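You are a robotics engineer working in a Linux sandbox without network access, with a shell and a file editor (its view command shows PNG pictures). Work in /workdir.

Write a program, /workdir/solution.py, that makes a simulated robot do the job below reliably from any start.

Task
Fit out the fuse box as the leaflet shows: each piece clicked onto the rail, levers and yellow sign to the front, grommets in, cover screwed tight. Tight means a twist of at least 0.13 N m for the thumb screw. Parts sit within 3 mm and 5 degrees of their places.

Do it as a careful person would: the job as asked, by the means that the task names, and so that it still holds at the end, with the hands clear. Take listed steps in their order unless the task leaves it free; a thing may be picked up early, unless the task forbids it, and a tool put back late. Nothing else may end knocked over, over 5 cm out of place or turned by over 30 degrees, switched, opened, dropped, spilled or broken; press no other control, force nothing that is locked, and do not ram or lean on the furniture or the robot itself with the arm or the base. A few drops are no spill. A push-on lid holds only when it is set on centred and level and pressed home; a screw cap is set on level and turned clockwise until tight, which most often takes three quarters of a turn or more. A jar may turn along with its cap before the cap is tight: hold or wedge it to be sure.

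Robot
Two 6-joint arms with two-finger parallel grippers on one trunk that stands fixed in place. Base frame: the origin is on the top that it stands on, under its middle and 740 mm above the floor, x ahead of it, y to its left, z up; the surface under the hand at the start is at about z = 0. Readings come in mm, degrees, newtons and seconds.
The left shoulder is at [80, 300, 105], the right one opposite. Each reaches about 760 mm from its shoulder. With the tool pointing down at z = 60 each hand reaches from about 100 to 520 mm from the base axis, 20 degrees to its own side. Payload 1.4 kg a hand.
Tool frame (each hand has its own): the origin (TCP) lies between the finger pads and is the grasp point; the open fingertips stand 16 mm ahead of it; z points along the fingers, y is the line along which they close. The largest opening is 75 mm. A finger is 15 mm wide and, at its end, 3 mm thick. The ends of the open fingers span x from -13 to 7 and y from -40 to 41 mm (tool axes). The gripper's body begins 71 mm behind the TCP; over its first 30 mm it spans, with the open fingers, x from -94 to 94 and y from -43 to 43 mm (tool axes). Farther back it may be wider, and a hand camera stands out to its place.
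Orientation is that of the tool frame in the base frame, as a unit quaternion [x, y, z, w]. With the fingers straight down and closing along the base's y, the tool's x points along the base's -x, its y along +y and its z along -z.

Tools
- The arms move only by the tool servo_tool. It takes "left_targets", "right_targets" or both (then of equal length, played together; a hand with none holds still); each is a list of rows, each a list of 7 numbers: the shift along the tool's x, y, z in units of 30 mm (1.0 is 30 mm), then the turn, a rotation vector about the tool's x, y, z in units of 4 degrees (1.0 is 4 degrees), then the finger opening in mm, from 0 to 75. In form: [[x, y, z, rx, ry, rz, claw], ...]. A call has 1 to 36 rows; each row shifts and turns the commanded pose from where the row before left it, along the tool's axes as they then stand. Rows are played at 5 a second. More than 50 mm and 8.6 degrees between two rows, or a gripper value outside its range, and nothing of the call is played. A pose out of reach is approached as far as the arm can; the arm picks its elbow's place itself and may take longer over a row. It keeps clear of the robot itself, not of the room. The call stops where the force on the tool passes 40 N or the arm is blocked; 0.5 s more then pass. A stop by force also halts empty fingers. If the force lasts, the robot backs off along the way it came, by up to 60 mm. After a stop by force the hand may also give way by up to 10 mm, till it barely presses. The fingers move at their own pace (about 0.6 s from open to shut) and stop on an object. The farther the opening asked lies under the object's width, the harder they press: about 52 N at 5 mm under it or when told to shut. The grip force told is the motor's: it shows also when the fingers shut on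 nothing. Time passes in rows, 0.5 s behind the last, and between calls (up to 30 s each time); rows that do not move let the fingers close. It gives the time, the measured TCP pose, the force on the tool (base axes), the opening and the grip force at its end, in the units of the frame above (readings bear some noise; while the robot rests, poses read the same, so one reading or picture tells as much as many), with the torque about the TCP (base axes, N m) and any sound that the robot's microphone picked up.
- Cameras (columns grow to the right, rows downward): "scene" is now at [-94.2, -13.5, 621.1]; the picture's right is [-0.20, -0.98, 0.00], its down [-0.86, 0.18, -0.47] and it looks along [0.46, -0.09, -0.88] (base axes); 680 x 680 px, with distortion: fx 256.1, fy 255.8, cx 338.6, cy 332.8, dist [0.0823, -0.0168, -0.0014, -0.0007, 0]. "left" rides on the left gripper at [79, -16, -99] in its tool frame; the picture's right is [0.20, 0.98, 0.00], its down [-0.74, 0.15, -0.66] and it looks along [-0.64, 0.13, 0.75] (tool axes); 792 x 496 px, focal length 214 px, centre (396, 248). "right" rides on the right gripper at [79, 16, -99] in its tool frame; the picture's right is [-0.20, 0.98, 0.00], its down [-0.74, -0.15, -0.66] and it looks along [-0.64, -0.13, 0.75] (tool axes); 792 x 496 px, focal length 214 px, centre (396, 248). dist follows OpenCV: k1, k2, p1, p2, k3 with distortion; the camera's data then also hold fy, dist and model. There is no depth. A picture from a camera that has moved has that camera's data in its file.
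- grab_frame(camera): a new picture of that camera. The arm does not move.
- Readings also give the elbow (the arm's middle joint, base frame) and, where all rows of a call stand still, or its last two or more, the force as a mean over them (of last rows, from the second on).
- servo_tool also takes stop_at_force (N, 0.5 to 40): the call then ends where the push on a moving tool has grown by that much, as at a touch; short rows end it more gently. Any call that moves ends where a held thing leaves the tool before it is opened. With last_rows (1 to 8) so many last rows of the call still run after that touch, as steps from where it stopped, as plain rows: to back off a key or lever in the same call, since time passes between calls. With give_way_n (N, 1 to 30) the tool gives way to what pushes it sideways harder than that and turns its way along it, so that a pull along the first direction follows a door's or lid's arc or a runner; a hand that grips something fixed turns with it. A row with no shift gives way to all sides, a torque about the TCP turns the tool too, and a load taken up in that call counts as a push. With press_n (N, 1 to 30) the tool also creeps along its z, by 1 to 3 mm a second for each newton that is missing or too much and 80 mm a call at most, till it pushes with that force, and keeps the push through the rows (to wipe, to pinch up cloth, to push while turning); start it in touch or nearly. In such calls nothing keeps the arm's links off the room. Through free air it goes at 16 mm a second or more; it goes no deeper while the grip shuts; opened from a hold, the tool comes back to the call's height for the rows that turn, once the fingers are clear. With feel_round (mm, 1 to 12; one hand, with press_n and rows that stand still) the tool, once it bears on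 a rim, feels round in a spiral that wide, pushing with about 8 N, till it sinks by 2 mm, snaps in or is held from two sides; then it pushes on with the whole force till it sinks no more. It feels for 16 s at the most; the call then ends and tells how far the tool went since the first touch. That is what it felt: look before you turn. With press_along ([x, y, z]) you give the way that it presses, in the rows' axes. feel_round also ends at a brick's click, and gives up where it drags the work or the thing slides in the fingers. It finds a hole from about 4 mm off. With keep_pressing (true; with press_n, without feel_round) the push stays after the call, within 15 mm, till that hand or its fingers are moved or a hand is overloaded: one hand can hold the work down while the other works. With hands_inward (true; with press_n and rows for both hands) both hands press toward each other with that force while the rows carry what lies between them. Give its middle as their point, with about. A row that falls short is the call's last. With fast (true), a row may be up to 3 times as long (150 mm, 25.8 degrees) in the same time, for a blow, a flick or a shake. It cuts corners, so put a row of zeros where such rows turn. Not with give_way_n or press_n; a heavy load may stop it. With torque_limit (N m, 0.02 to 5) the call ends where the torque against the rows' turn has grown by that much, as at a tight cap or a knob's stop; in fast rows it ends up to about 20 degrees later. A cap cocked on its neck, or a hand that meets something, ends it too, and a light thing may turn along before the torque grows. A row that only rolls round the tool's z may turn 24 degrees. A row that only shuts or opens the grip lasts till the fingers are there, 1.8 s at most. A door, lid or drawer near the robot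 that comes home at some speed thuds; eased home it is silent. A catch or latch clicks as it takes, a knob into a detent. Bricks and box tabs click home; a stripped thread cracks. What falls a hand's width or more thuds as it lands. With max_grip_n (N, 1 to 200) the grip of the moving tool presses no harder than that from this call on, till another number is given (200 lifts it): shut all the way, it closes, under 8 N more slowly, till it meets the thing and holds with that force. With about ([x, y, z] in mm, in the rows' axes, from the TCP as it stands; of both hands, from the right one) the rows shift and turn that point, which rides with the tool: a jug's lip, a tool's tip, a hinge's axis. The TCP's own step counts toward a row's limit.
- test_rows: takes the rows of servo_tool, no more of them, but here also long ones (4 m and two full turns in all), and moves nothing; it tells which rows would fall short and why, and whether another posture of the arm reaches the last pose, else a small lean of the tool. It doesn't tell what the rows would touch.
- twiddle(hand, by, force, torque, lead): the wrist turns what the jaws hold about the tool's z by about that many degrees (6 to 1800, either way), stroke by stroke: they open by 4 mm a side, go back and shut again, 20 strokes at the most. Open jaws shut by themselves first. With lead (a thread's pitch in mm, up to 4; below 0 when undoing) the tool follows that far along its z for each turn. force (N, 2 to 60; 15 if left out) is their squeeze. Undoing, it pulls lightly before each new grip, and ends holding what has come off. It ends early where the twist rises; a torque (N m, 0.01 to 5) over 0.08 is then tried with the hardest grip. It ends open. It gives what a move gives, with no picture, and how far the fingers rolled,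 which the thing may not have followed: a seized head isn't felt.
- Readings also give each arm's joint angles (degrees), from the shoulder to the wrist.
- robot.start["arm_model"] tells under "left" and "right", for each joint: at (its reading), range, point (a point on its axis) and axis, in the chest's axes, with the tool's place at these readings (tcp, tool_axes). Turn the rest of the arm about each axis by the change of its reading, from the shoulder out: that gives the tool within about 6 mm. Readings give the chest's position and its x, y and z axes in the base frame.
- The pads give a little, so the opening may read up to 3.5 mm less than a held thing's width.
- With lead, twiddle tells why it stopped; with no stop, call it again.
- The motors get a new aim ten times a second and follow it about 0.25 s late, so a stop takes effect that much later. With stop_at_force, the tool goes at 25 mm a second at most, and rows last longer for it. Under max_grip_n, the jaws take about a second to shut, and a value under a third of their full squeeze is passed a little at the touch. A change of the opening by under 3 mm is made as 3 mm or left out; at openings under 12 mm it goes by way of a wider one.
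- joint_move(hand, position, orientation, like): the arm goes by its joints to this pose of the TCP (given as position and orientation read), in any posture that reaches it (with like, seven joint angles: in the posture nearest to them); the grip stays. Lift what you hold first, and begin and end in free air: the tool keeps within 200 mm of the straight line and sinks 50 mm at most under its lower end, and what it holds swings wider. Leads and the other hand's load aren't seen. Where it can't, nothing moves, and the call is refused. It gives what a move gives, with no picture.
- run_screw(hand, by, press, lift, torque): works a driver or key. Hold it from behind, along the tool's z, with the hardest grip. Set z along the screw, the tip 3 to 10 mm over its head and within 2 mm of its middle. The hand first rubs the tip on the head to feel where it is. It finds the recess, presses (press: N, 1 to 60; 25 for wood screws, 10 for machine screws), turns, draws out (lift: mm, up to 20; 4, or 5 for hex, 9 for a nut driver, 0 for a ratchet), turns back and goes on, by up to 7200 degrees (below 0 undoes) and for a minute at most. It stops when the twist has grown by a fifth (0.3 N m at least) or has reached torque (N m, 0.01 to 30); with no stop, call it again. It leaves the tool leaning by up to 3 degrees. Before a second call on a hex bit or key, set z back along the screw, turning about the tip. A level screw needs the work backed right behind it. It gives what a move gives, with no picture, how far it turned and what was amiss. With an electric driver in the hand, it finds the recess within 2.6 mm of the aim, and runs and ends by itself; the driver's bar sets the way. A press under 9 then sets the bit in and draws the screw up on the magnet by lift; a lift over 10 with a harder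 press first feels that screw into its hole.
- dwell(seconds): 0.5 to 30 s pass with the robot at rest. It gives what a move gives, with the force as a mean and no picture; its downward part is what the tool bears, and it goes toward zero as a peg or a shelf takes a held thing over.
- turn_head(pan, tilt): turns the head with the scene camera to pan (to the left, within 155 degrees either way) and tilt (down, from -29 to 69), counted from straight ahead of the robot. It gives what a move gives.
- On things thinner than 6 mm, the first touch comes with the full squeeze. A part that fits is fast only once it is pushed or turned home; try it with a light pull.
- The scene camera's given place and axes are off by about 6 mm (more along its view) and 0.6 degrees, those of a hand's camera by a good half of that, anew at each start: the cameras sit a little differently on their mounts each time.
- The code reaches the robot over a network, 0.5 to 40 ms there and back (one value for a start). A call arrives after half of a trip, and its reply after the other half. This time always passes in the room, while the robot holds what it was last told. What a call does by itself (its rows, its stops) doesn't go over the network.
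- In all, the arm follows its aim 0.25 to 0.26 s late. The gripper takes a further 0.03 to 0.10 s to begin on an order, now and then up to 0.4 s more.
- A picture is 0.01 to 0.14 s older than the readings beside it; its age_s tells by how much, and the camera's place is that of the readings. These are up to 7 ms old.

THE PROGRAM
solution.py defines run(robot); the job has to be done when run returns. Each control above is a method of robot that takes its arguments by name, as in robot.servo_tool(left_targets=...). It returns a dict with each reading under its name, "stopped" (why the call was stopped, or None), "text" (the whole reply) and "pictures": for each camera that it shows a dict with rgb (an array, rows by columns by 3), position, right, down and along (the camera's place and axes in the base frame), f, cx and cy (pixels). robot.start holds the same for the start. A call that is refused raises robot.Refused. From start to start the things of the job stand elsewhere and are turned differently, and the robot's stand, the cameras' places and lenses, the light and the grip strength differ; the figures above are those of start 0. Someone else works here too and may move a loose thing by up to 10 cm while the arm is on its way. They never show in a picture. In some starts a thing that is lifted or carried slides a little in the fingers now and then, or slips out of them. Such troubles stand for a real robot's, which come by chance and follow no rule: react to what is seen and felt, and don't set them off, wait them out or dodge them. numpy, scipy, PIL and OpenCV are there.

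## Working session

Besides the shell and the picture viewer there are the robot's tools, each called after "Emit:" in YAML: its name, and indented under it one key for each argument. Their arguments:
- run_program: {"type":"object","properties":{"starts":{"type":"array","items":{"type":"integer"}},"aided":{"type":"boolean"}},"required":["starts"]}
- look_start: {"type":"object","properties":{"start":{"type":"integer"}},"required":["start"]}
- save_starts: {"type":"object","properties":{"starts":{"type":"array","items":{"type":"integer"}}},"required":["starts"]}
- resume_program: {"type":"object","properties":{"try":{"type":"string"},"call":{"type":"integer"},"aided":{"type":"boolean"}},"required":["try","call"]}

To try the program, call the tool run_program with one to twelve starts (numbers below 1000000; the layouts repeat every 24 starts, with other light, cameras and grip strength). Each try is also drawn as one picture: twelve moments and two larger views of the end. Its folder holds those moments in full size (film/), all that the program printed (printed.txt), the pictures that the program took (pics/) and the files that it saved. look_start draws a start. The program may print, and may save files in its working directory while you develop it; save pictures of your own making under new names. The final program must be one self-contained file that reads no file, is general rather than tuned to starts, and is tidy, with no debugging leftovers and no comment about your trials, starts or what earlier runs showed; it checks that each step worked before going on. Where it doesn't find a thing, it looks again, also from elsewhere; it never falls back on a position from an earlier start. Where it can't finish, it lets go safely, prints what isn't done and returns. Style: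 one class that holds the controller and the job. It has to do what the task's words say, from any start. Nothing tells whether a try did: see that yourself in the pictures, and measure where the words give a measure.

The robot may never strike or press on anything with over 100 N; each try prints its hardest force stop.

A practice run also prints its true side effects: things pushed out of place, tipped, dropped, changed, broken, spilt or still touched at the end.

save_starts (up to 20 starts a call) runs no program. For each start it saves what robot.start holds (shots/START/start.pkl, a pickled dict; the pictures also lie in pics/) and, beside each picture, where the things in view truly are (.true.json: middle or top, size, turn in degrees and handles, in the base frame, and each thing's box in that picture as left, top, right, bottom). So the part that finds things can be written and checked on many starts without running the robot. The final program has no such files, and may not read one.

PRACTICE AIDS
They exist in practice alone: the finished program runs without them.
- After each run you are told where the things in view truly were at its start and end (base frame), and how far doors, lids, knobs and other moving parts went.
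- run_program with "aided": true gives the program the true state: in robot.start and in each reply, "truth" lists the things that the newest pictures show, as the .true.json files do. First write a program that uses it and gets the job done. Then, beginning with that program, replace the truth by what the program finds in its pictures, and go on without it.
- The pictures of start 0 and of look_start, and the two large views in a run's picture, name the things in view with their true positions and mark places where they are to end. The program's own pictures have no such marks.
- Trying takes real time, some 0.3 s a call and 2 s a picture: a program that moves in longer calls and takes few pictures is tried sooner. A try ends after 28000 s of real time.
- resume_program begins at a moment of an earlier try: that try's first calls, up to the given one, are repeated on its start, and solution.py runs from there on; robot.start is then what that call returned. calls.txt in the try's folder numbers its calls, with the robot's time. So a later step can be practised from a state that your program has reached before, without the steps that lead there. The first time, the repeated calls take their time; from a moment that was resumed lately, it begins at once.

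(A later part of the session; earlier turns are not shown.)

```bash
cd /workdir && sed -n 1,470p src/4_class.py
```

```text
# ---------------------------------------------------------------- the job

CELL, CHART_CORNER, CHART_SIZE = 2.0, np.array([-500.0, -1100.0]), (750, 1100)
MARGINS = np.array([0, 2, 4, 6, 10, 16])
TALLEST, LYING = 82, 36         # heights of the loose things
SIGHT = 430.0                   # how far a hand's camera tells things apart
BACK = np.array([40, 32, 24])   # how far a hand stands back from a grasp, as reach allows
ORDER = ('red isolator', 'yellow trip switch', 'orange cooker trip', 'purple ring trip', 'blue heater trip',
         'black shed trip', 'green lighting trip', 'green lighting trip', 'blanking piece')
FOLDED = (-25, 88, 85, 0, 0)    # the joints of an arm at rest, from the shoulder on
ZENITH = np.array([300.0, 0.0, 4500.0])
ENOUGH = {SCREW: .5}            # support that it takes to accept a fit, where it is less than usual
TWIST = .2                      # N m read at the wrist, its friction included, that count as tight
STOCK = (GROMMET, GROMMET, *ORDER, COVER, SCREW, SCREW, HOLDER)


def plain_to_see(eye, points):
    distance = norm(points - eye, axis=1)
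    return (distance < SIGHT) & (eye[2] - points[:, 2] > .4 * distance)


def cells(points):
    return np.clip((points[..., :2] - CHART_CORNER) / CELL + .5, 0, np.array(CHART_SIZE) - 1).astype(int)


def symmetries(kind, pose):
    """The poses in which a thing looks the same as in this one."""
    if kind == SCREW and pose[2, 2] > .7:
        return pose @ turn(Z, np.arange(0, 360, 15))
    return pose @ np.array(MIRROR[:2 if kind in (GROMMET, 'blanking piece') else 1])


class FuseBoxFitter:
    """Drives the arms, keeps track of the things on the bench and does the job.

    A step that does not work out raises RuntimeError; the job then frees the hand,
    looks again and tries anew.
    """

    def __init__(self, robot):
        self.robot, self.reading = robot, robot.start
        self.random = np.random.default_rng(0)
        self.arms = {}
        for hand in SIDE:
            mount = inv(self.read_pose(hand)) @ camera_pose(robot.start['pictures'][hand])
            self.arms[hand] = Record(aim=None, opening=75, zero=np.zeros(6), stand=np.eye(4), flange=np.eye(4),
                                     given_mount=mount, mount=mount, errors=np.zeros(17), sightings=[])
        self.hand = 'left'
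        self.things, self.count, self.box = [], 0, None
        self.held = self.grip = self.span = None
        self.bench, self.walls, self.surveying = None, [], True
        self.heights = self.bulky = None

    # ------------------------------------------------------------ readings and moves

    @property
    def arm(self):
        return self.arms[self.hand]

    @property
    def width(self):
        return self.reading[self.hand + '_width']

    def read_pose(self, hand):
        pose = shift(*self.reading[hand + '_position'])
        pose[:3, :3] = Rotation.from_quat(self.reading[hand + '_orientation']).as_matrix()
        return pose

    def motors_at(self, read_pose):
        return inverse(self.hand, read_pose)[0]

    def motors(self):
        return self.motors_at(self.read_pose(self.hand))

    def links(self, q):
        return [self.arm.stand @ frame for frame in links(self.hand, q)]

    def forward(self, q):
        return self.arm.stand @ forward(self.hand, q) @ self.arm.flange

    def inverse(self, pose):
        return inverse(self.hand, inv(self.arm.stand) @ pose @ inv(self.arm.flange))

    def true_joints(self, motors):
        return motors + self.arm.zero + sag(self.hand, motors)

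    def joints(self):
        return self.true_joints(self.motors())

    def tool(self):
        return self.forward(self.joints())

    def aimed(self):
        """The joint angles last commanded."""
        return self.true_joints(self.motors() if self.arm.aim is None else self.arm.aim)

    def take_aim(self):
        """Makes the commanded pose known by a joint move to where the arm is. For free air."""
        pose = self.read_pose(self.hand)
        self.reading = self.robot.joint_move(hand=self.hand, position=pose[:3, 3].tolist(),
                                             orientation=Rotation.from_matrix(pose[:3, :3]).as_quat().tolist())
        self.arm.aim, self.arm.exact = self.motors_at(pose), True

    def play(self, path, **options):
        """One servo call through these joint angles, one row each. Tells why it stopped, if it did."""
        arm, path = self.arm, np.asarray(path)
        motors = np.clip(path - arm.zero - sag(self.hand, path - arm.zero), LOWEST + .5, HIGHEST - .5)
        poses = forward(self.hand, np.vstack([arm.aim, motors]))
        steps = to_vector(inv(poses[:-1]) @ poses[1:]) / (30, 30, 30, 4, 4, 4)
        rows = [[*step, arm.opening] for step in steps.tolist()]
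        self.reading = self.robot.servo_tool(**{self.hand + '_targets': rows}, **options)
        arm.aim = motors[-1]
        if self.reading['stopped']:
            arm.aim, arm.exact = self.motors(), False
        thing = self.held
        if thing and (abs(self.width - self.span) > 4 or 'left the tool' in (self.reading['stopped'] or '')):
            thing.pose, self.held = self.tool() @ self.grip, None
            raise RuntimeError('the %s slipped out' % thing.kind)
        return self.reading['stopped']

    def glide(self, corners, pace=1.0):
        if self.follow(corners, pace):
            raise RuntimeError('a move ended early: ' + self.reading['stopped'])

    def follow(self, corners, pace=1.0, **options):
        """Follows straight lines in joint space from the present aim, gently at ends and bends. Tells why it stopped."""
        corners = np.array([self.aimed(), *corners])
        legs = [leg(a, b) for a, b in zip(corners, corners[1:])]
        path = np.vstack(legs)
        poses = self.forward(path)
        way, angle = apart(poses[:-1], poses[1:])
        rows = np.maximum(way / 42, angle / 8) / pace + 1e-9
        bends = norm(np.diff(unit(np.diff(corners, axis=0)), axis=0), axis=1) ** 2 / 2
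        rows[np.cumsum([len(part) for part in legs])[:-1] - 1] += pace * bends
        time = np.r_[0, np.cumsum(rows)]
        calls = int(time[-1] // 30) + 1
        for start in np.arange(calls) * time[-1] / calls:
            length = time[-1] / calls
            count = int(np.ceil(length + min(3.0, 2 * np.sqrt(length))))
            speed = np.minimum(1, np.minimum(np.arange(count) + .7, count - np.arange(count) - .5) / 2.6)
            moments = start + length * np.cumsum(speed) / speed.sum()
            stopped = self.play(np.stack([np.interp(moments, time, angles) for angles in path.T], 1), **options)
            if stopped:
                return stopped

    def line(self, start, goal):
        """Joint angles along the straight way between two tool poses."""
        share = np.linspace(0, 1, int(max(apart(start, goal)) / 4) + 2)[1:, None]
        path, room = self.inverse(start @ from_vector(share * to_vector(inv(start) @ goal)))
        if room.min() < 0:
            raise RuntimeError('a pose is out of reach')
        return path

    def move(self, goal, pace=.4):
        self.glide(self.line(self.forward(self.aimed()), goal), pace)

    def creep(self, goal):
        """A short move from where the tool really is, with an allowance for each joint's friction."""
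        q, aim = self.joints(), self.aimed()
        step = self.inverse(goal)[0] - q
        way = np.sign(step)
        new = np.where(abs(step) > .1, q + step + way * np.clip(way * (aim - q), .05, .8), aim)
        if self.play(np.linspace(aim, new, int(apart(self.tool(), goal)[0] / 5) + 2)[1:]):
            raise RuntimeError('a move ended early: ' + self.reading['stopped'])

    def settle(self, goal, tolerance=1.0, point=(0, 0, 0), tries=5):
        """Creeps until a point that rides with the tool is at its goal."""
        for _ in range(tries):
            tool = self.tool()
            miss, level = carry(goal, point) - carry(tool, point), apart(tool, goal)[1] < .7
            if level and norm(miss) < tolerance:
                return
            if norm(miss) > 14:
                raise RuntimeError('the hand is held up')
            self.creep(shift(*miss) @ tool if level else goal)

    def pushing(self, tool, point, force):
        """The joint angles to aim at for the soft arm to push with a force at a point, with the tool in this pose."""
        q = self.inverse(tool)[0]
        return q + joint_torques(self.links(q), point, force) * (1 / STIFFNESS + SAG)

    def set_fingers(self, opening):
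        self.arm.opening = opening
        self.play([self.aimed()] * 3)

    def relax(self):
        """Aims at where the hand is, so that it no longer pushes."""
        self.glide([self.joints()], .5)

    # ------------------------------------------------------------ keeping clear

    def add(self, kind, pose, shape=None):
        thing = Record(kind=kind, pose=pose, shape=shape or model(kind).shape, seated=False, facing=0.0, edges=0)
        self.things.append(thing)
        self.count += 1
        return thing

    def others(self, *skip):
        return [thing for thing in self.things if not any(thing is other for other in skip)]

    def robot_parts(self):
        """The mast, the arms' feet and the idle arm."""
        parts = [np.vstack([disc(0, 0, 40, (0, 700)), disc(-170, 0, 40, (0, 700))]), disc(0, 0, 55, (0, 100))]
        for hand, (x, y, _) in BASE.items():
            parts += [disc(x, y, 50, (0, 135)), grid((x - 38, x + 38), (y - 102, y + 102), (0, 12))]
            if hand != self.hand:
                places = [frame[:3, 3] for frame in links(hand, inverse(hand, self.read_pose(hand))[0])]
                parts += [np.vstack([disc(x, y, 70, (0, z + 60)) for x, y, z in pair])
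                          for pair in zip(places[1:], places[2:])]
        return parts

    def chart(self, *skip, floor=-100):
        """Draws the heights of all that stands on the bench, widened by each of the margins."""
        parts = self.robot_parts() + self.walls + [carry(thing.pose, part) for thing in self.others(self.held, *skip)
                                                   for part in thing.shape.parts]
        height = np.full(CHART_SIZE, -100, 'i2')
        for part in sorted(parts, key=lambda part: part[:, 2].max()):
            corners = ((part[:, :2] - CHART_CORNER) / CELL).round().astype('i4')
            cv2.fillConvexPoly(height, cv2.convexHull(corners[:, ::-1].copy()), round(part[:, 2].max()))
        if self.surveying:
            height, floor = cv2.dilate(height, np.ones((17, 17), 'u1')), TALLEST
        height = np.maximum(height, floor)
        self.heights = np.stack([cv2.dilate(height, cv2.getStructuringElement(
            cv2.MORPH_ELLIPSE, (2 * round(margin / CELL) + 1,) * 2)) for margin in MARGINS], -1)
        self.bulky = cv2.dilate(height, np.ones((41, 41), 'u1'))

    def gaps(self, points):
        """Distances from points to what is charted, up to the widest margin."""
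        cell = cells(points)
        above = points[..., 2:].astype('f4') - self.heights[cell[..., 0], cell[..., 1]]
        return np.minimum(np.maximum(above, np.r_[-99, MARGINS[:-1]].astype('f4')).min(-1), MARGINS[-1])

    def clearance(self, path, opening, load=None):
        """The least room round the arm, its hand and a load, at each of these joint angles."""
        skin = gripper(self.hand, opening).skin
        give = np.where(skin[:, 2] > -14, 2.5, 0)
        if load is not None:
            skin, give = np.vstack([skin, load]), np.r_[give, np.zeros(len(load))]
        rooms = []
        for part in np.array_split(path, len(path) // 400 + 1):
            frames = self.links(part)
            points = carry(frames[-1] @ self.arm.flange, skin)
            elbow, bend, wrist = (frames[k][:, :3, 3] for k in (2, 3, 4))
            limbs = np.concatenate([np.linspace(elbow, bend, 6, axis=1), wrist[:, None]], 1)
            cell = cells(limbs)
            local = carry(inv(frames[1]), points[:, ::5])
            upper_arm = norm(local - np.clip(local, 0, (0, 0, 264)), axis=2).min(1) - 45
            rooms.append(np.min([(self.gaps(points) + give).min(1), (points[..., 2] + 2 * give).min(1),
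                                 upper_arm, carry(inv(frames[0]), wrist[:, None])[:, 0, X] - 70,
                                 (limbs[..., 2] - 45 - np.maximum(self.bulky[cell[..., 0], cell[..., 1]], 0)).min(1)], 0))
        return np.concatenate(rooms)

    def room(self, path):
        """Clearance with the hand as it is."""
        load = carry(self.grip, model(self.held.kind).skin) if self.held else None
        return self.clearance(np.atleast_2d(path), round(max(self.width, self.arm.opening)), load)

    def column(self, pose, height):
        """Joint angles that lift the tool from a pose, leaning it outward only where it has to."""
        outward = unit((pose[:3, 3] - BASE[self.hand]) * (1, 1, 0))
        leans, pulls = grid(np.arange(0, 45, 1.5), (0, 8, 16, 30)).T
        path = [self.inverse(pose)[0]]
        for rise in np.linspace(0, height, int(height / 10) + 2)[1:]:
            motion = from_vector(np.c_[-pulls[:, None] * outward + (0, 0, rise),
                                       leans[:, None] * np.cross(outward, (0, 0, 1))])
            q, room = self.inverse(about(pose[:3, 3], motion) @ pose)
            path.append(q[np.argmin(leans + pulls / 3 + 30 * np.maximum(3 - room, 0))])
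        return np.array(path[1:])

    def route(self, start, goal):
        """Corners of a free way in joint space: the shortest one through a cloud of free postures."""
        need = min(12, *self.room([start, goal])) - .6
        share, size = self.random.uniform((-.3, 0), (1.3, 1), (600, 2)).T[..., None]
        cloud = start + np.clip(share, 0, 1) * (goal - start) + size * self.random.normal(
            (0, -20, 0, -5, 0, 0), (22, 20, 28, 25, 25, 35), (len(size), 6))
        cloud = np.clip(cloud, LOWEST + 4, HIGHEST - 4)
        for nod in (0, 2):
            cloud = cloud[self.room(cloud + (0, nod, 0, 0, 0, 0)) >= MARGINS[-1]] if len(cloud) else cloud
        nodes = np.vstack([start, goal, cloud[:160]])
        lengths = norm(nodes[:, None] - nodes, axis=2) + 10
        free = set()
        for _ in range(500):
            onward, chain = dijkstra(lengths, indices=1, return_predecessors=True)[1], [0]
            if onward[0] < 0:
                break
            while chain[-1] != 1:
                chain.append(onward[chain[-1]])
            for a, b in set(zip(chain, chain[1:])) - free:
                if all(self.room(leg(nodes[a], nodes[b])[::every]).min() >= need for every in (7, 1)):
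                    free.add((a, b))
                else:
                    lengths[a, b] = lengths[b, a] = 0
            if free.issuperset(zip(chain, chain[1:])):
                return nodes[chain[1:]]
        raise RuntimeError('no free way for the arm')

    def way_up(self, pose, room=11):
        """The part of the column over a pose that it takes to get into the clear."""
        path = np.vstack([self.inverse(pose)[0], self.column(pose, 130)])
        rooms = self.room(path)
        return path[:np.argmax(rooms >= min(room, rooms.max())) + 1]

    def travel(self, goal, pace=1.0):
        """Takes the hand to a pose by a free way, coming down on it where the room is tight."""
        self.chart(floor=LYING)
        if not self.arm.exact:
            self.glide(self.way_up(self.tool()), .5)
            self.take_aim()
        up, down = self.way_up(self.forward(self.aimed())), self.way_up(goal)[::-1]
        corners = [*up, *self.route(up[-1], down[0])]
        if len(down) > 2:
            self.glide(corners, pace)
            self.glide(down, .4)
        else:
            self.glide([*corners, *down], pace)
        if apart(self.tool(), goal)[0] > 14:
            self.arm.exact = False
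            raise RuntimeError('the hand did not arrive')

    # ------------------------------------------------------------ looking

    def look(self):
        """A view from the working hand."""
        arm = self.arm
        picture = self.robot.grab_frame(camera=self.hand)['pictures'][self.hand]
        motors = self.motors_at(camera_pose(picture) @ inv(arm.given_mount))
        tool = self.forward(self.true_joints(motors))
        view = make_view(picture, tool @ arm.mount)
        view.motors, view.tool = motors, tool
        view.own = [(gripper(self.hand, round(self.width)), tool)] + self.robot_bodies(self.hand)
        if self.held:
            self.held.pose = tool @ self.grip
        return view

    def robot_bodies(self, looking=None):
        """The robot's own shapes with their poses, without the hand that looks."""
        fixed, *limbs, hand_shape = robot_shapes()
        bodies = [(shape, np.eye(4)) for shape in fixed]
        for hand, arm in self.arms.items():
            frames = [arm.stand @ frame for frame in links(hand, inverse(hand, self.read_pose(hand))[0] + arm.zero)]
            bodies += list(zip(limbs, frames)) + [(hand_shape, frames[-1])] * (hand != looking)
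        return bodies

    def look_round(self):
        """Views from the head, to both sides and ahead."""
        views = []
        for pan in (-55, 0, 55):
            self.reading = self.robot.turn_head(pan=pan, tilt=55)
            picture = self.robot.grab_frame(camera='scene')['pictures']['scene']
            views.append(make_view(picture, camera_pose(picture)))
            views[-1].own = self.robot_bodies()
        return views

    def find_bench(self, views):
        """Finds the bench as a rectangle of one colour round the mast, and the walls beside it."""
        xs, ys = (np.arange(low, low + CELL * size, 8) for low, size in zip(CHART_CORNER, CHART_SIZE))
        points = grid(xs, ys, (0,))
        colours = np.full((len(views), len(points), 3), np.nan)
        for view, row in zip(views, colours):
            seen = in_sight(view, points, view.own, 5)
            row[seen] = colours_at(view, points[seen])
            row -= np.nanmedian(row[norm(points - (60, 0, 0), axis=1) < 170], 0)
        light, tint = colours.mean(2), np.ptp(colours, axis=2)
        plain = ((light > -.7) & (light < .45) & (tint < .09)).any(0)
        votes = np.where(plain, 1, np.where(np.isnan(light).all(0), -.02, -.5))
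        self.bench = max((rectangle(points, votes, angle) for angle in range(90)), key=lambda found: found.votes)
        for k in range(4):
            side, reach = self.bench.pose @ turn(Z, 90 * k), self.bench.reach
            fars, along = np.arange(60, reach[k] + 21, 5), np.linspace(-reach[k - 1], reach[(k + 1) % 4], 60)
            steps = [self.step_across(views, carry(side, grid((far - 12, far + 12), along, (0,)))) for far in fars]
            if max(steps) > .17:
                reach[k] = fars[np.argmax(steps)]
            out, sideways, _ = carry(inv(side), points).T
            beyond = tint[:, (out > reach[k] + 30) & (out < reach[k] + 160) & (sideways > along[0]) & (sideways < along[-1])]
            if (beyond < .25).sum() > max(40, 3 * (beyond > .25).sum()):
                self.walls.append(carry(side, grid(reach[k] + (10, 400), along[[0, -1]] + (-300, 300), (0, 999))))

    @staticmethod
    def step_across(views, points):
        """The usual difference in colour between the first and the second half of some points."""
        steps = [np.zeros(10)]
        for view in views:
            seen = in_sight(view, points, view.own).reshape(2, -1).all(0)
            inner, outer = (colours_at(view, row[seen]) for row in points.reshape(2, -1, 3))
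            steps.append(norm(outer - inner, axis=1))
        return np.minimum(np.concatenate(steps), .3).mean()

    def on_bench(self, points, inset=0.0):
        local = carry(inv(self.bench.pose), points)[..., :2]
        return (np.concatenate([local, -local], -1) < self.bench.reach - inset).all(-1)

    def bench_points(self, step, height=0.0):
        xs, ys = (np.arange(step / 2 - self.bench.reach[k + 2], self.bench.reach[k], step) for k in (X, Y))
        return carry(self.bench.pose, grid(xs, ys, (height,)))

    def find_large(self, views, kind, places, yaws):
        """Searches the head's views for the box or the leaflet, round each of some places."""
        shape, fits = model(kind).shape, []
        for place in places:
            around = place + grid(*[np.arange(-160, 161, 40)] * 2, (40,))
            view = max(views, key=lambda view: in_sight(view, around, view.own).sum()
                       - norm(project(view, place) - view.centre) / 100)
            others = self.around(view)
            x, y, *_, yaw = to_vector(search(view, shape, [np.eye(4)], [place[:2]], yaws, 120, others).pose)
            found = search(view, shape, [np.eye(4)], (x, y) + grid(BOTH, BOTH) * 60, yaw + np.array([-3, 0, 3]), 70, others)
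            fits.append(track(view, shape, found.pose, others, (10, 10, 4, .6, .6, 3)))
        return max(fits, key=lambda result: result.count * result.support)

    def find_box(self, views):
        """Finds the box where its brown plate and brass rail show, and the leaflet behind it."""
        points, warm = self.bench_points(10, 20), 0
        for view in views:
            seen, tint = in_sight(view, points, view.own), np.full(len(points), np.nan)
            tint[seen] = colours_at(view, points[seen]) @ (1, 0, -1)
            warm = warm | (tint > np.nanmedian(np.r_[tint, 0]) + .3)
        points, places = points[(warm > 0) & self.on_bench(points, 60)], []
        while len(points) and len(places) < 3:
            near = norm(points[:, None] - points, axis=2) < 110
            near = near[near.sum(1).argmax()]
            places.append(points[near].mean(0) * (1, 1, 0))
            points = points[~near]
        box = self.find_large(views, BOX, places, np.arange(0, 180, 6)) if places else None
        if box is None or box.support < .35:
            raise RuntimeError('the box is not to be seen')
        pose = levelled(BOX, box.pose)
        self.things = []
        self.box = self.add(BOX, pose @ MIRROR[int(pose[:3, Y] @ pose[:3, 3] < 0)])
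        leaflet = self.find_large(views, LEAFLET, carry(self.box.pose, grid((-150, 50), (250,), (0,))),
                                  to_vector(self.box.pose)[5] + np.arange(-16, 17, 4))
        if leaflet.support < .3:
            raise RuntimeError('the leaflet is not to be seen')
        self.add(LEAFLET, levelled(LEAFLET, leaflet.pose))

    def around(self, view, *skip):
        return view.own + [(thing.shape, thing.pose) for thing in self.others(*skip) if thing.kind != UNKNOWN]

    def find_fingers(self):
        """Finds how the hand's camera really sits, from where it sees the fingers."""
        arm, views = self.arm, []
        for opening in (30, 75):
            self.set_fingers(opening)
            view = self.look()
            view.pose = shift(z=1000) @ arm.given_mount
            views.append((view, solid(finger_parts(self.hand, self.width), 2),
                          solid(palm_parts(self.hand, self.width), 50)))
        home, steps = shift(z=1000), np.arange(-10, 10.1, 1.25)
        offsets, merit = grid(steps, steps, steps), 0
        for view, fingers, palm in views:
            edges = outline(view, fingers, home, [(palm, home)], 2)
            pixels = project(view, carry(home, edges.points) + offsets[:, None])
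            across = sum(sample(slope.mean(2), pixels) * normal for slope, normal in zip(slopes(view, 1.5), edges.normals.T))
            merit = merit + np.clip(across * np.sign(edges.contrast.sum(1)), 0, .5).sum(1)
        start = home @ shift(*offsets[merit.argmax()])
        fits = [fit(view, fingers, home, [(palm, start)], (8, 8, 8, .2, .2, .2), start=start, reaches=(3, 2, 2))
                for view, fingers, palm in views]
        offset = np.linalg.solve(sum(found.information for found in fits),
                                 sum(found.information @ to_vector(inv(home) @ found.pose) for found in fits))
        arm.mount = inv(from_vector(offset)) @ arm.given_mount

    def calibrate(self):
        """Fits the joints' zeros, the arm's stand and its flange to all sightings of the box."""
        arm = self.arm
        motors, seen, pivots, weights = (np.array(column) for column in zip(*arm.sightings))
        sagging = motors + sag(self.hand, motors)
        spread = np.r_[[3, 1.2, 1.2, 2, 2, 2], [15, 15, 1.5, .6, 1.2], [1, 1, 1, .3, .4, .3]]

        def unpack(errors):
            return errors[:6], about(BASE[self.hand], from_vector([*errors[6:11], 0])), from_vector(errors[11:])

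        def misses(step):
```

```bash
cd /workdir && sed -n 471,920p src/4_class.py
```

```text
            zero, stand, flange = unpack(arm.errors + step)
            camera = stand @ forward(self.hand, sagging + zero) @ flange @ arm.mount
            miss = to_vector(inv(camera @ seen) @ self.box.pose @ pivots)
            return np.r_[(weights @ miss[..., None]).ravel(), (arm.errors + step) / spread]

        arm.errors = arm.errors + least_squares(misses, np.zeros(len(spread)), loss='soft_l1', f_scale=1.5,
                                                x_scale=spread, max_nfev=25).x
        arm.zero, arm.stand, arm.flange = unpack(arm.errors)

    def sight_box(self, view, spread=(1.5, 1.5, 1.5, .4, .4, .4)):
        """Where the box is in a view. A good sighting is kept for calibration."""
        found = track(view, self.box.shape, self.box.pose, self.around(view, self.box), spread, self.box.pose)
        if found.support > .4 and found.count > 80:
            data = found.information - np.diag(np.array(spread) ** -2.0) + 1e-6 * np.eye(6)
            doubt = 4 * inv(data) + np.diag([.35, .35, .35, .1, .1, .1]) ** 2
            self.arm.sightings.append((view.motors, inv(view.pose) @ found.pose @ found.pivot, found.pivot,
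                                       np.linalg.cholesky(inv(doubt)).T))
        return found

    def vantages(self, points, distance, count=6000):
        """Joint angles from which the hand's camera might see points; with how well it sees each."""
        middle = points.mean(0) - BASE[self.hand]
        q = self.random.uniform((-55, -45, 35, 0, -55, -110), (55, 70, 150, 84, 55, 110), (count, 6))
        q[:, 0] = np.clip(q[:, 0] + np.degrees(np.arctan2(middle[1], middle[0])), LOWEST[0] + 5, HIGHEST[0] - 5)
        cameras = self.forward(q) @ self.arm.mount
        local = carry(inv(cameras), points)
        u, v = np.moveaxis(local[..., :2] / np.maximum(local[..., 2:], 1), -1, 0)
        free = (abs(u) < 1.4) & (v > -.95) & (v < np.interp(abs(u), (0, .6, 1.2), (-.22, -.2, .5)))
        steep = unit(cameras[:, None, :3, 3] - points)[..., 2]
        merit = free * np.clip(steep / .7, 0, 1) * np.minimum(distance / np.maximum(norm(local, axis=2), 1), 1)
        self.chart()
        best = np.argsort(-merit.sum(1))[:1200]
        best = best[self.room(q[best]) >= MARGINS[-1]]
        best = best[self.room(q[best] + (0, 3, 0, 0, 0, 0)) >= MARGINS[-1]]
        return q[best], merit[best]

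    def prepare(self, hand):
        """Puts a hand to work; the first time, calibrates it on the box."""
        self.hand = hand
        if self.arm.sightings:
            return
        corners = carry(self.box.pose, grid((-150, 0, 150), (-75, 75), (RIM,)))
        q, merit = self.vantages(corners, 300, 20000)
        q = q[merit.sum(1) >= min(.8 * merit.sum(1).max(), np.sort(merit.sum(1))[::-1][:150].min())]
        chosen = [q[0]]
        for _ in range(8):
            chosen.append(q[np.argmax(np.min([norm((q - other) * (1, 1, 1, 1.5, 1.5, .5), axis=1) for other in chosen], 0))])
        while chosen:
            goal = chosen.pop(np.argmin([abs(other - self.joints()).max() for other in chosen]))
            self.travel(self.forward(goal))
            if self.arm.mount is self.arm.given_mount:
                self.find_fingers()
            before = len(self.arm.sightings)
            self.sight_box(self.look(), (12, 12, 8, 3, 3, 3) if before < 3 else (5, 5, 4, 1.5, 1.5, 1.5))
            if len(self.arm.sightings) > before:
                self.calibrate()
        if len(self.arm.sightings) < 3:
            raise RuntimeError('the hand camera does not find the box')

    def refresh(self, view, thing, spread=ON_BENCH):
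        """Measures a thing on the bench anew. Tells whether it is still there."""
        found = track(view, thing.shape, levelled(thing.kind, thing.pose), self.around(view, thing), spread)
        if found.support < ENOUGH.get(thing.kind, .62) - .15:
            return False
        if thing.kind in CAPS and cap_kind(view, thing.kind, found.pose, self.around(view, thing)) not in (None, thing.kind):
            return False
        thing.pose = found.pose
        self.check_facing(view, thing)
        return True

    def sight_leaflet(self, view):
        """Measures the leaflet anew if a view shows more of it than any before."""
        leaflet, = self.loose(LEAFLET)
        found = track(view, leaflet.shape, leaflet.pose, self.around(view, leaflet), (15, 15, 2, .6, .6, 2))
        if found.support > .5 and found.count > max(leaflet.edges, 25):
            leaflet.pose, leaflet.edges = levelled(LEAFLET, found.pose), found.count

    def check_facing(self, view, thing):
        """Weighs which way round a lever or the cover's sign is."""
        if thing.kind == COVER or (thing.kind in CAPS and thing.kind != 'blanking piece'):
            other = thing.pose @ MIRROR[1]
            thing.facing += difference(view, thing.shape, thing.pose, other, self.around(view, thing))
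            if thing.facing < 0:
                thing.pose, thing.facing = other, -thing.facing

    def measure_grip(self, view):
        """Finds how the held thing sits in the fingers."""
        thing = self.held
        pivoted = view.tool @ about((-1, 0, 7), turn(Y, (0, -12, 12, -24, 24))) @ self.grip
        fits = [track(view, thing.shape, pose, self.around(view, thing), IN_HAND, view.tool @ turn(X, 90)) for pose in pivoted]
        found = max(fits, key=lambda result: result.count * result.support * (1.3 if result is fits[0] else 1))
        if found.support > .25:
            thing.pose, self.grip = found.pose, inv(view.tool) @ found.pose
        return found

    # ------------------------------------------------------------ finding the things

    def loose(self, *kinds):
        return [thing for thing in self.others(self.held) if thing.kind in (kinds or STOCK) and not thing.seated]

    def missing(self):
        """The kinds of which not all are accounted for."""
        known = [thing.kind for thing in self.things]
        return {kind for kind in STOCK if known.count(kind) < STOCK.count(kind)}

    def stray_points(self, view, margin):
        """Where on the bench a view shows edges that belong to nothing known."""
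        points = on_level(view, strays(view, self.around(view), margin), 10)
        return points[self.on_bench(points, 25 + .045 * norm(points, axis=1, keepdims=True))]

    def surplus(self, thing):
        return [other.kind for other in self.things].count(thing.kind) > STOCK.count(thing.kind)

    def identify(self, view, points):
        """Tries the shapes of the job on what shows these stray edges. Returns the kind and pose that fit best."""
        others, known = self.around(view), [thing.kind for thing in self.things]
        guesses = [(kind, model(kind).shape, *lie) for kind in (WIDE[0], ORDER[3], GROMMET, SCREW)
                   + (COVER,) * (COVER not in known) for lie in model(kind).lies]
        if HOLDER not in known:
            guesses += [(HOLDER, loaded_holder(screws), np.eye(4), 360 if screws == 1 else 180) for screws in range(3)]
        trials, sight = [], unit(points - view.pose[:3, 3])
        for kind, shape, rest, turns in guesses:
            yaws = np.arange(0, turns, min(20, 800 / shape.radius))
            found = search(view, shape, [rest], [points.mean(0)[:2]], yaws, max(35, .9 * shape.radius), others)
            if found.support < .4:
                continue
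            if kind in CAPS:
                kind = cap_kind(view, kind, found.pose, others)
                if kind is None:
                    continue
                shape = model(kind).shape
                found = max((fit(view, shape, found.pose @ way, others, ON_BENCH) for way in MIRROR),
                            key=lambda result: result.count * result.support)
            found.kind, found.alike = kind, likeness(view, shape, found.pose, others)
            found.share = (cast([(shape, found.pose)], view.pose[:3, 3], sight, 4).body == 0).mean()
            trials.append(found)
        self.trials = trials
        good = [trial for trial in trials if trial.count > 25 and trial.share > .3 and trial.support > ENOUGH.get(trial.kind, .62)
                and trial.alike > (.3 if trial.kind in (SCREW, HOLDER) else .45) and self.on_bench(trial.pose[:3, 3])]
        return max(good, key=lambda trial: trial.count * trial.support ** 2, default=None)

    def well_seen(self, view, kind, pose, *skip):
        skin = carry(pose, model(kind).skin)
        skin = skin[skin[:, 2] > .6 * skin[:, 2].max()]
        return plain_to_see(view.pose[:3, 3], skin).all() and in_sight(view, skin, self.around(view, *skip)).mean() > .85

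    def find_standing_screws(self, view):
        shape = model(SCREW).shape
        for pose in (holder.pose @ stand for holder in self.loose(HOLDER) for stand in STANDS):
            taken = any(apart(screw.pose, pose)[0] < 8 for screw in self.loose(SCREW))
            if not taken and self.well_seen(view, SCREW, pose):
                found = track(view, shape, pose, self.around(view), (2, 2, 1, .6, .6, .1))
                self.trials = [Record(kind='stand', support=found.support, count=found.count, alike=likeness(view, shape, found.pose, self.around(view)), share=0)]; self.trace('stand', None)
                if found.support > .45 and found.count > 15:
                    self.add(SCREW, found.pose)

    def scan(self, view, place=None, *skip):
        """Checks the known things in a view, or near a place in it, and adds new ones.

        Returns the points that it can make nothing of.
        """
        def near(points, radius):
            return place is None or norm((points - place)[..., :2], axis=-1) < radius

        for thing in self.loose():
            if (near(thing.pose[:3, 3], 130 + thing.shape.radius) and not any(thing is other for other in skip)
                    and self.well_seen(view, thing.kind, thing.pose, thing)
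                    and (self.surplus(thing) and place is None or not self.refresh(view, thing))):
                self.things = self.others(thing)
        puzzles = np.zeros((0, 3))
        for _ in range(16):
            if place is None:
                self.find_standing_screws(view)
            points = self.stray_points(view, 5)
            points = points[plain_to_see(view.pose[:3, 3], points) & ~within(points, puzzles, 3) & near(points, 100)]
            points = points[densest(points, 35)]
            if len(points) < (12 if place is None else 40):
                break
            found = self.identify(view, points)
            if found:
                self.check_facing(view, self.add(found.kind, found.pose))
            else:
                puzzles = np.vstack([puzzles, points])
        return np.vstack([puzzles] + [carry(thing.pose, thing.shape.middle) for thing in self.loose() if self.surplus(thing)])

    def disturbed(self, view, place, thing):
        """Tells whether, besides a thing, something has turned up near a place."""
        count = self.count
        self.scan(view, place, thing)
        return self.count > count

    def survey(self, points, weights, wanted=STOCK):
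        """Looks at points of the bench until they have been seen well, or the wanted kinds of things are all found.

        What stays a puzzle from several sides is charted as an unknown obstacle.
        """
        self.things = [thing for thing in self.things
                       if thing.kind != UNKNOWN or not within(thing.shape.middle[None], points[weights > 0], 40)[0]]
        self.surveying, eyes, failures = True, [], np.zeros(len(points))
        while len(eyes) < 24 and self.missing() & set(wanted):
            bodies = [(thing.shape, thing.pose) for thing in self.things] + [(shape, np.eye(4)) for shape in robot_shapes()[0]]
            weights[(cast(bodies, ZENITH, unit(points - ZENITH), 12).body >= 0) & (weights < 2.5)] = 0
            goal = self.best_vantage(points, weights, eyes)
            if goal is None:
                break
            eyes.append((self.forward(goal) @ self.arm.mount)[:3, 3])
            try:
                self.travel(self.forward(goal))
            except RuntimeError:
                continue
            view = self.look()
            self.sight_leaflet(view)
            puzzling = within(points, self.scan(view), 24)
            seen = plain_to_see(eyes[-1], points) & in_sight(view, points, self.around(view, *self.loose()), 5)
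            failures = np.where(seen, (failures + 1) * puzzling, failures)
            weights[:] = np.where(puzzling, (7 - 2 * failures) * (failures < 3), weights * np.where(seen, 0, .97))
        self.things = self.others(*self.loose(UNKNOWN) * (not self.missing()))
        for point in points[failures >= 3] if self.missing() else ():
            self.add(UNKNOWN, np.eye(4), solid([(disc(*point[:2], 16, (0, LYING), 8), DARK)], 99))
        self.surveying = False

    def best_vantage(self, points, weights, eyes):
        """Joint angles for a view, from a new side, of the place with most weight. Gives up what can't be seen."""
        while True:
            open_points = np.nonzero(weights)[0]
            focus = open_points[densest(points[open_points], 190, weights[open_points])]
            if weights[focus].sum() < 2.5:
                return None
            targets = points[self.random.choice(focus, 50, p=weights[focus] / weights[focus].sum())]
            q, merit = self.vantages(targets, 230)
            order, values = np.argsort(-merit.sum(1))[:80], []
            for k in order:
                eye = (self.forward(q[k]) @ self.arm.mount)[:3, 3]
                bodies = [(thing.shape, thing.pose) for thing in self.loose(BOX, LEAFLET)]
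                bodies += zip(robot_shapes()[1:3], self.links(q[k]))
                free = (cast(bodies, eye, unit(targets - eye), 6).body < 0) & plain_to_see(eye, targets)
                values.append(merit[k] @ free * min([1] + [norm(eye - other) / 100 for other in eyes]))
            if values and max(values) > 5:
                return q[order[np.argmax(values)]]
            weights[focus] = 0

    def park(self):
        """Folds the arm, turned as far to its own side as there is room."""
        self.chart()
        postures = np.array([(swing * SIDE[self.hand], *FOLDED) for swing in range(60, -61, -20)])
        self.travel(self.forward(postures[np.argmax(self.room(postures))]))

    def take_stock(self):
        """Finds the bench, the box and the loose things, and calibrates the arm that is to fit them."""
        views = self.look_round()
        for self.hand in SIDE:
            self.take_aim()
            self.glide([np.r_[self.aimed()[0], FOLDED]])
        views += self.look_round()
        self.find_bench(views)
        self.find_box(views)
        points = self.bench_points(30, 10)
        weights = np.ones(len(points))
        for view in views:
            weights[in_sight(view, points, self.around(view), 15)] = 0
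        for view in views:
            weights[within(points, self.stray_points(view, 15), 25)] = 2
        far, near = sorted(SIDE, key=lambda hand: -norm(BASE[hand] - self.box.pose[:3, 3]))
        self.hand = far
        self.park()
        self.prepare(near)
        self.survey(points, weights * (norm(points - BASE[self.hand], axis=1) < 800))

    # ------------------------------------------------------------ planning

    def grasp_costs(self, poses, grasps, play=20):
        """For a thing in each of these poses, the cost of each grasp; infinite where it won't do."""
        tools = poses[:, None] @ np.array([grasp.pose for grasp in grasps])
        (q, slack), (back, back_slack) = (self.inverse(tools @ shift(z=-way)) for way in (0, BACK[-1]))
        slack = np.minimum(slack, back_slack + 1)
        good = (slack > 3.5) & (tools[..., 2, 2] < -.3)
        room = np.full(good.shape, float(MARGINS[-1]))
        openings = np.array([round(grasp.width) + play for grasp in grasps])
        for opening, share in itertools.product(set(openings), (0, .8, 1.6)):
            some = good & (openings == opening)
            room[some] = np.minimum(room[some], self.clearance((q + share * (back - q))[some], opening) + 2 * (share > 0))
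            good &= room > 3.9
        cost = 10 / np.maximum(slack, 1) + 8 / np.maximum(room - 2, 1) + [grasp.cost for grasp in grasps]
        return np.where(good, cost, np.inf)

    def free_places(self, thing, count):
        """Resting poses for a thing on free spots of the bench."""
        shape = model(thing.kind)
        rests = np.array([rest for rest in shape.rests if thing.kind != SCREW or rest[2, 2] < .7])
        angle, radius = self.random.uniform((-2.2, 170), (2.2, 440), (8 * count, 2)).T
        x, y, _ = BASE[self.hand]
        poses = (shift(x + radius * np.cos(angle), y + radius * np.sin(angle))
                 @ turn(Z, self.random.uniform(0, 360, len(angle))) @ rests[np.arange(len(angle)) % len(rests)])
        points = carry(poses, shape.skin)
        return poses[self.on_bench(points, 60).all(1) & (self.gaps(points).min(1) >= 10)][:count]

    def plan(self, thing, seat):
        """The next grasp on the cheapest way to a thing's seat, and where it takes the thing."""
        grasps = model(thing.kind).grasps
        starts, ends = symmetries(thing.kind, levelled(thing.kind, thing.pose)), symmetries(thing.kind, seat)
        self.chart(thing, *[other for other in self.things if other.seated and thing.kind in CAPS])
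        last = self.grasp_costs(ends, grasps, 12) + [0 if grasp.seats else np.inf for grasp in grasps]
        self.chart(thing)
        wide, tight = self.grasp_costs(starts, grasps), self.grasp_costs(starts, grasps, 9) + 5
        first = np.minimum(wide, tight)
        to_go, targets = last.min(0), ends[last.argmin(0)]
        onward = np.zeros(len(grasps), bool)
        if (first.min(0) + to_go).min() > 12:
            places = self.free_places(thing, 600)
            costs = self.grasp_costs(places, grasps)
            way = norm(places[:, :2, 3] - thing.pose[:2, 3], axis=1) / 250
            for _ in range(3):
                via = costs + (8 + way + (costs + to_go).min(1))[:, None]
                better = via.min(0) < to_go
                to_go[better], targets[better] = via.min(0)[better], places[via.argmin(0)[better]]
                onward |= better
        start, k = np.unravel_index((first + to_go).argmin(), first.shape)
        return Record(cost=first[start, k] + to_go[k], hand=self.hand, grasp=grasps[k], start=starts[start],
                      target=targets[k], final=not onward[k],
                      opening=round(grasps[k].width) + (20 if wide[start, k] < tight[start, k] else 9))

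    def plan_drag(self, thing):
        """A free stretch of bench that leads a thing to where it can be grasped, and a tool pose with the tip on its top."""
        self.chart(thing)
        pose = levelled(thing.kind, thing.pose)
        skin, middle = carry(pose, model(thing.kind).skin), carry(pose, thing.shape.middle)
        ways = np.vstack([carry(turn(Z, np.arange(0, 360, 15)), (length, 0, 0)) for length in (35, 60, 90, 130)])
        gaps = self.gaps(skin + np.linspace(0, ways, 10)[:, :, None]).min(2)
        ways = ways[(gaps[1:] >= np.minimum(gaps[0], 6)).all(0) & self.on_bench(middle + ways, 80)]
        reach = norm(middle + ways - BASE[self.hand], axis=1)
        costs = self.grasp_costs(shift(*ways.T) @ pose, model(thing.kind).grasps).min(1, initial=30)
        outward = middle - BASE[self.hand]
        heading, lean, roll = grid((-40, -20, 0, 20, 40), np.arange(0, 63, 4), np.arange(0, 360, 15)).T
        top = skin[skin[:, 2] > skin[:, 2].max() - 1.5].mean(0)
        tools = (shift(*top) @ turn(Z, np.degrees(np.arctan2(outward[Y], outward[X])) + heading)
                 @ turn(Y, 180 - lean) @ turn(Z, roll) @ shift(*-TIP))
        astride = (abs(tools[:, :3, Y] @ pose[:3, Z]) < .2) & (abs(tools[:, Z, Y]) < .12)
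        tools = tools[astride | (thing.kind != SCREW)]
        for way in ways[np.argsort(costs + abs(reach - 380) / 25 + norm(ways, axis=1) / 30)][:12]:
            q, slack = self.inverse(shift(*(np.linspace(0, way, 4) + (0, 0, 1)).T)[:, None] @ tools)
            good = slack.min(0) > 3
            room = self.clearance(q[:, good].reshape(-1, 6), 9).reshape(4, -1).min(0)
            merit = np.minimum(slack.min(0)[good], 12) + room - 10 * abs(tools[good, Z, Y]) - 5 * tools[good, Z, Z]
            if (room > 3.9).any():
                return way, tools[good][np.argmax(np.where(room > 3.9, merit, -99))]
        raise RuntimeError('the %s is out of reach' % thing.kind)

    # ------------------------------------------------------------ handling

    def drag(self, thing):
        """Draws a thing that can't be grasped where it lies to a better place, with the fingertips on its top."""
        way, tool = self.plan_drag(thing)
        self.arm.opening = 50
        self.travel(shift(z=25) @ tool)
        start = thing.pose
        if not self.refresh(self.look(), thing):
            raise RuntimeError('the %s is not where it was' % thing.kind)
        tool = shift(*(thing.pose - start)[:2, 3]) @ tool
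        self.set_fingers(9)
        self.move(shift(z=4) @ tool)
        self.settle(shift(z=4) @ tool, 2, TIP, tries=2)
        path = [self.pushing(pose, carry(pose, TIP), pull * unit(way) + (0, 0, -3))
                for pose, pull in zip(shift(*np.linspace(0, way, 8).T) @ tool, (0, 1, 2, 2, 2, 2, 2, 1))]
        self.glide(path[:1], .2); self.trace('on top', None)
        self.glide(path[1:], .15); self.trace('dragged', None)
        self.glide(self.column(self.tool(), 35), .3)
        self.set_fingers(50)
        view, pose = self.look(), levelled(thing.kind, thing.pose)
        middle = carry(pose, thing.shape.middle)
        found = search(view, thing.shape, [pose], [(middle + way / 2)[:2]], np.arange(-45, 46, 15), 25 + norm(way) / 2,
                       self.around(view, thing))
        thing.pose = found.pose if found.support > .4 else shift(*way) @ pose
        if not self.refresh(view, thing):
            raise RuntimeError('the %s is not where it was drawn to' % thing.kind)

    def pick(self, thing, seat):
        """Goes to a thing, looks at it from close by, takes it and lifts it. Returns the plan that it follows."""
        for _ in range(6):
            step = self.plan(thing, seat)
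            if not np.isfinite(step.cost):
                self.drag(thing)
                continue
            self.arm.opening = step.opening
            stands = step.start @ step.grasp.pose @ shift(z=-BACK)
            self.travel(stands[np.argmax(self.inverse(stands)[1] > 2.4)])
            thing.pose = step.start
            view = self.look()
            if not self.refresh(view, thing):
                raise RuntimeError('the %s is not where it was' % thing.kind)
            way, angle = apart(thing.pose, step.start)
            if way < 8 and (angle < 8 or thing.kind == SCREW) and not self.disturbed(view, thing.pose[:3, 3], thing):
                break
        else:
            raise RuntimeError('no grasp for the ' + thing.kind)
        goal = thing.pose @ step.grasp.pose
        self.move(goal @ shift(z=-6))
        self.settle(goal @ shift(z=-6), 1.5, tries=2)
        self.move(goal)
        self.settle(goal, 1.0, tries=2)
        tool = self.tool()
        self.set_fingers(0)
        if not step.grasp.width - 5 < self.width < step.grasp.width + 2:
            raise RuntimeError('the grasp of the %s missed' % thing.kind)
        self.held, self.grip, self.span = thing, self.squared(inv(tool) @ thing.pose, step.grasp), self.width
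        self.glide(self.column(self.tool(), 25), .3)
        return step

    @staticmethod
    def squared(grip, grasp):
        """A grip after the fingers have centred the thing and squared it up."""
        change = to_vector(grip @ grasp.pose)
        return from_vector(change * (1, 0, 1, 0, 1, 0)) @ inv(grasp.pose)

    def let_go(self, room=20):
        """Opens the fingers and draws the hand back."""
        thing = self.held
        thing.pose, self.held = self.tool() @ self.grip, None
        self.set_fingers(min(75, round(self.width + room)))
        start = self.forward(self.aimed())
        path, slack = self.inverse(start @ shift(z=-np.arange(5, 41, 5)))
        self.glide(path[slack > 0], .35)

    def set_down(self, pose):
        """Sets the held thing on the bench in a resting pose."""
        thing = self.held
        self.travel(self.forward(self.column(pose @ inv(self.grip), LYING)[-1]), .8)
        view = self.look()
        self.measure_grip(view)
        if self.disturbed(view, pose[:3, 3], thing):
            raise RuntimeError('something has been moved')
        goal = pose @ inv(self.grip)
        self.move(shift(z=5) @ goal)
        self.settle(shift(z=5) @ goal, 2, tries=2)
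        self.move(shift(z=-9) @ self.forward(self.aimed()), .25)
        self.relax()
        self.let_go()
        if not self.refresh(self.look(), thing):
            raise RuntimeError('the %s did not stay as it was set down' % thing.kind)

    def fetch(self, thing, seat):
        """Gets a thing into the hand with a grasp that can seat it. Returns the seat's pose for that grasp."""
        for _ in range(6):
            step = self.pick(thing, self.box.pose @ seat)
            if step.final:
                return inv(self.box.pose) @ step.target
            self.set_down(step.target)
        raise RuntimeError('no way to bring the %s to its place' % thing.kind)
```

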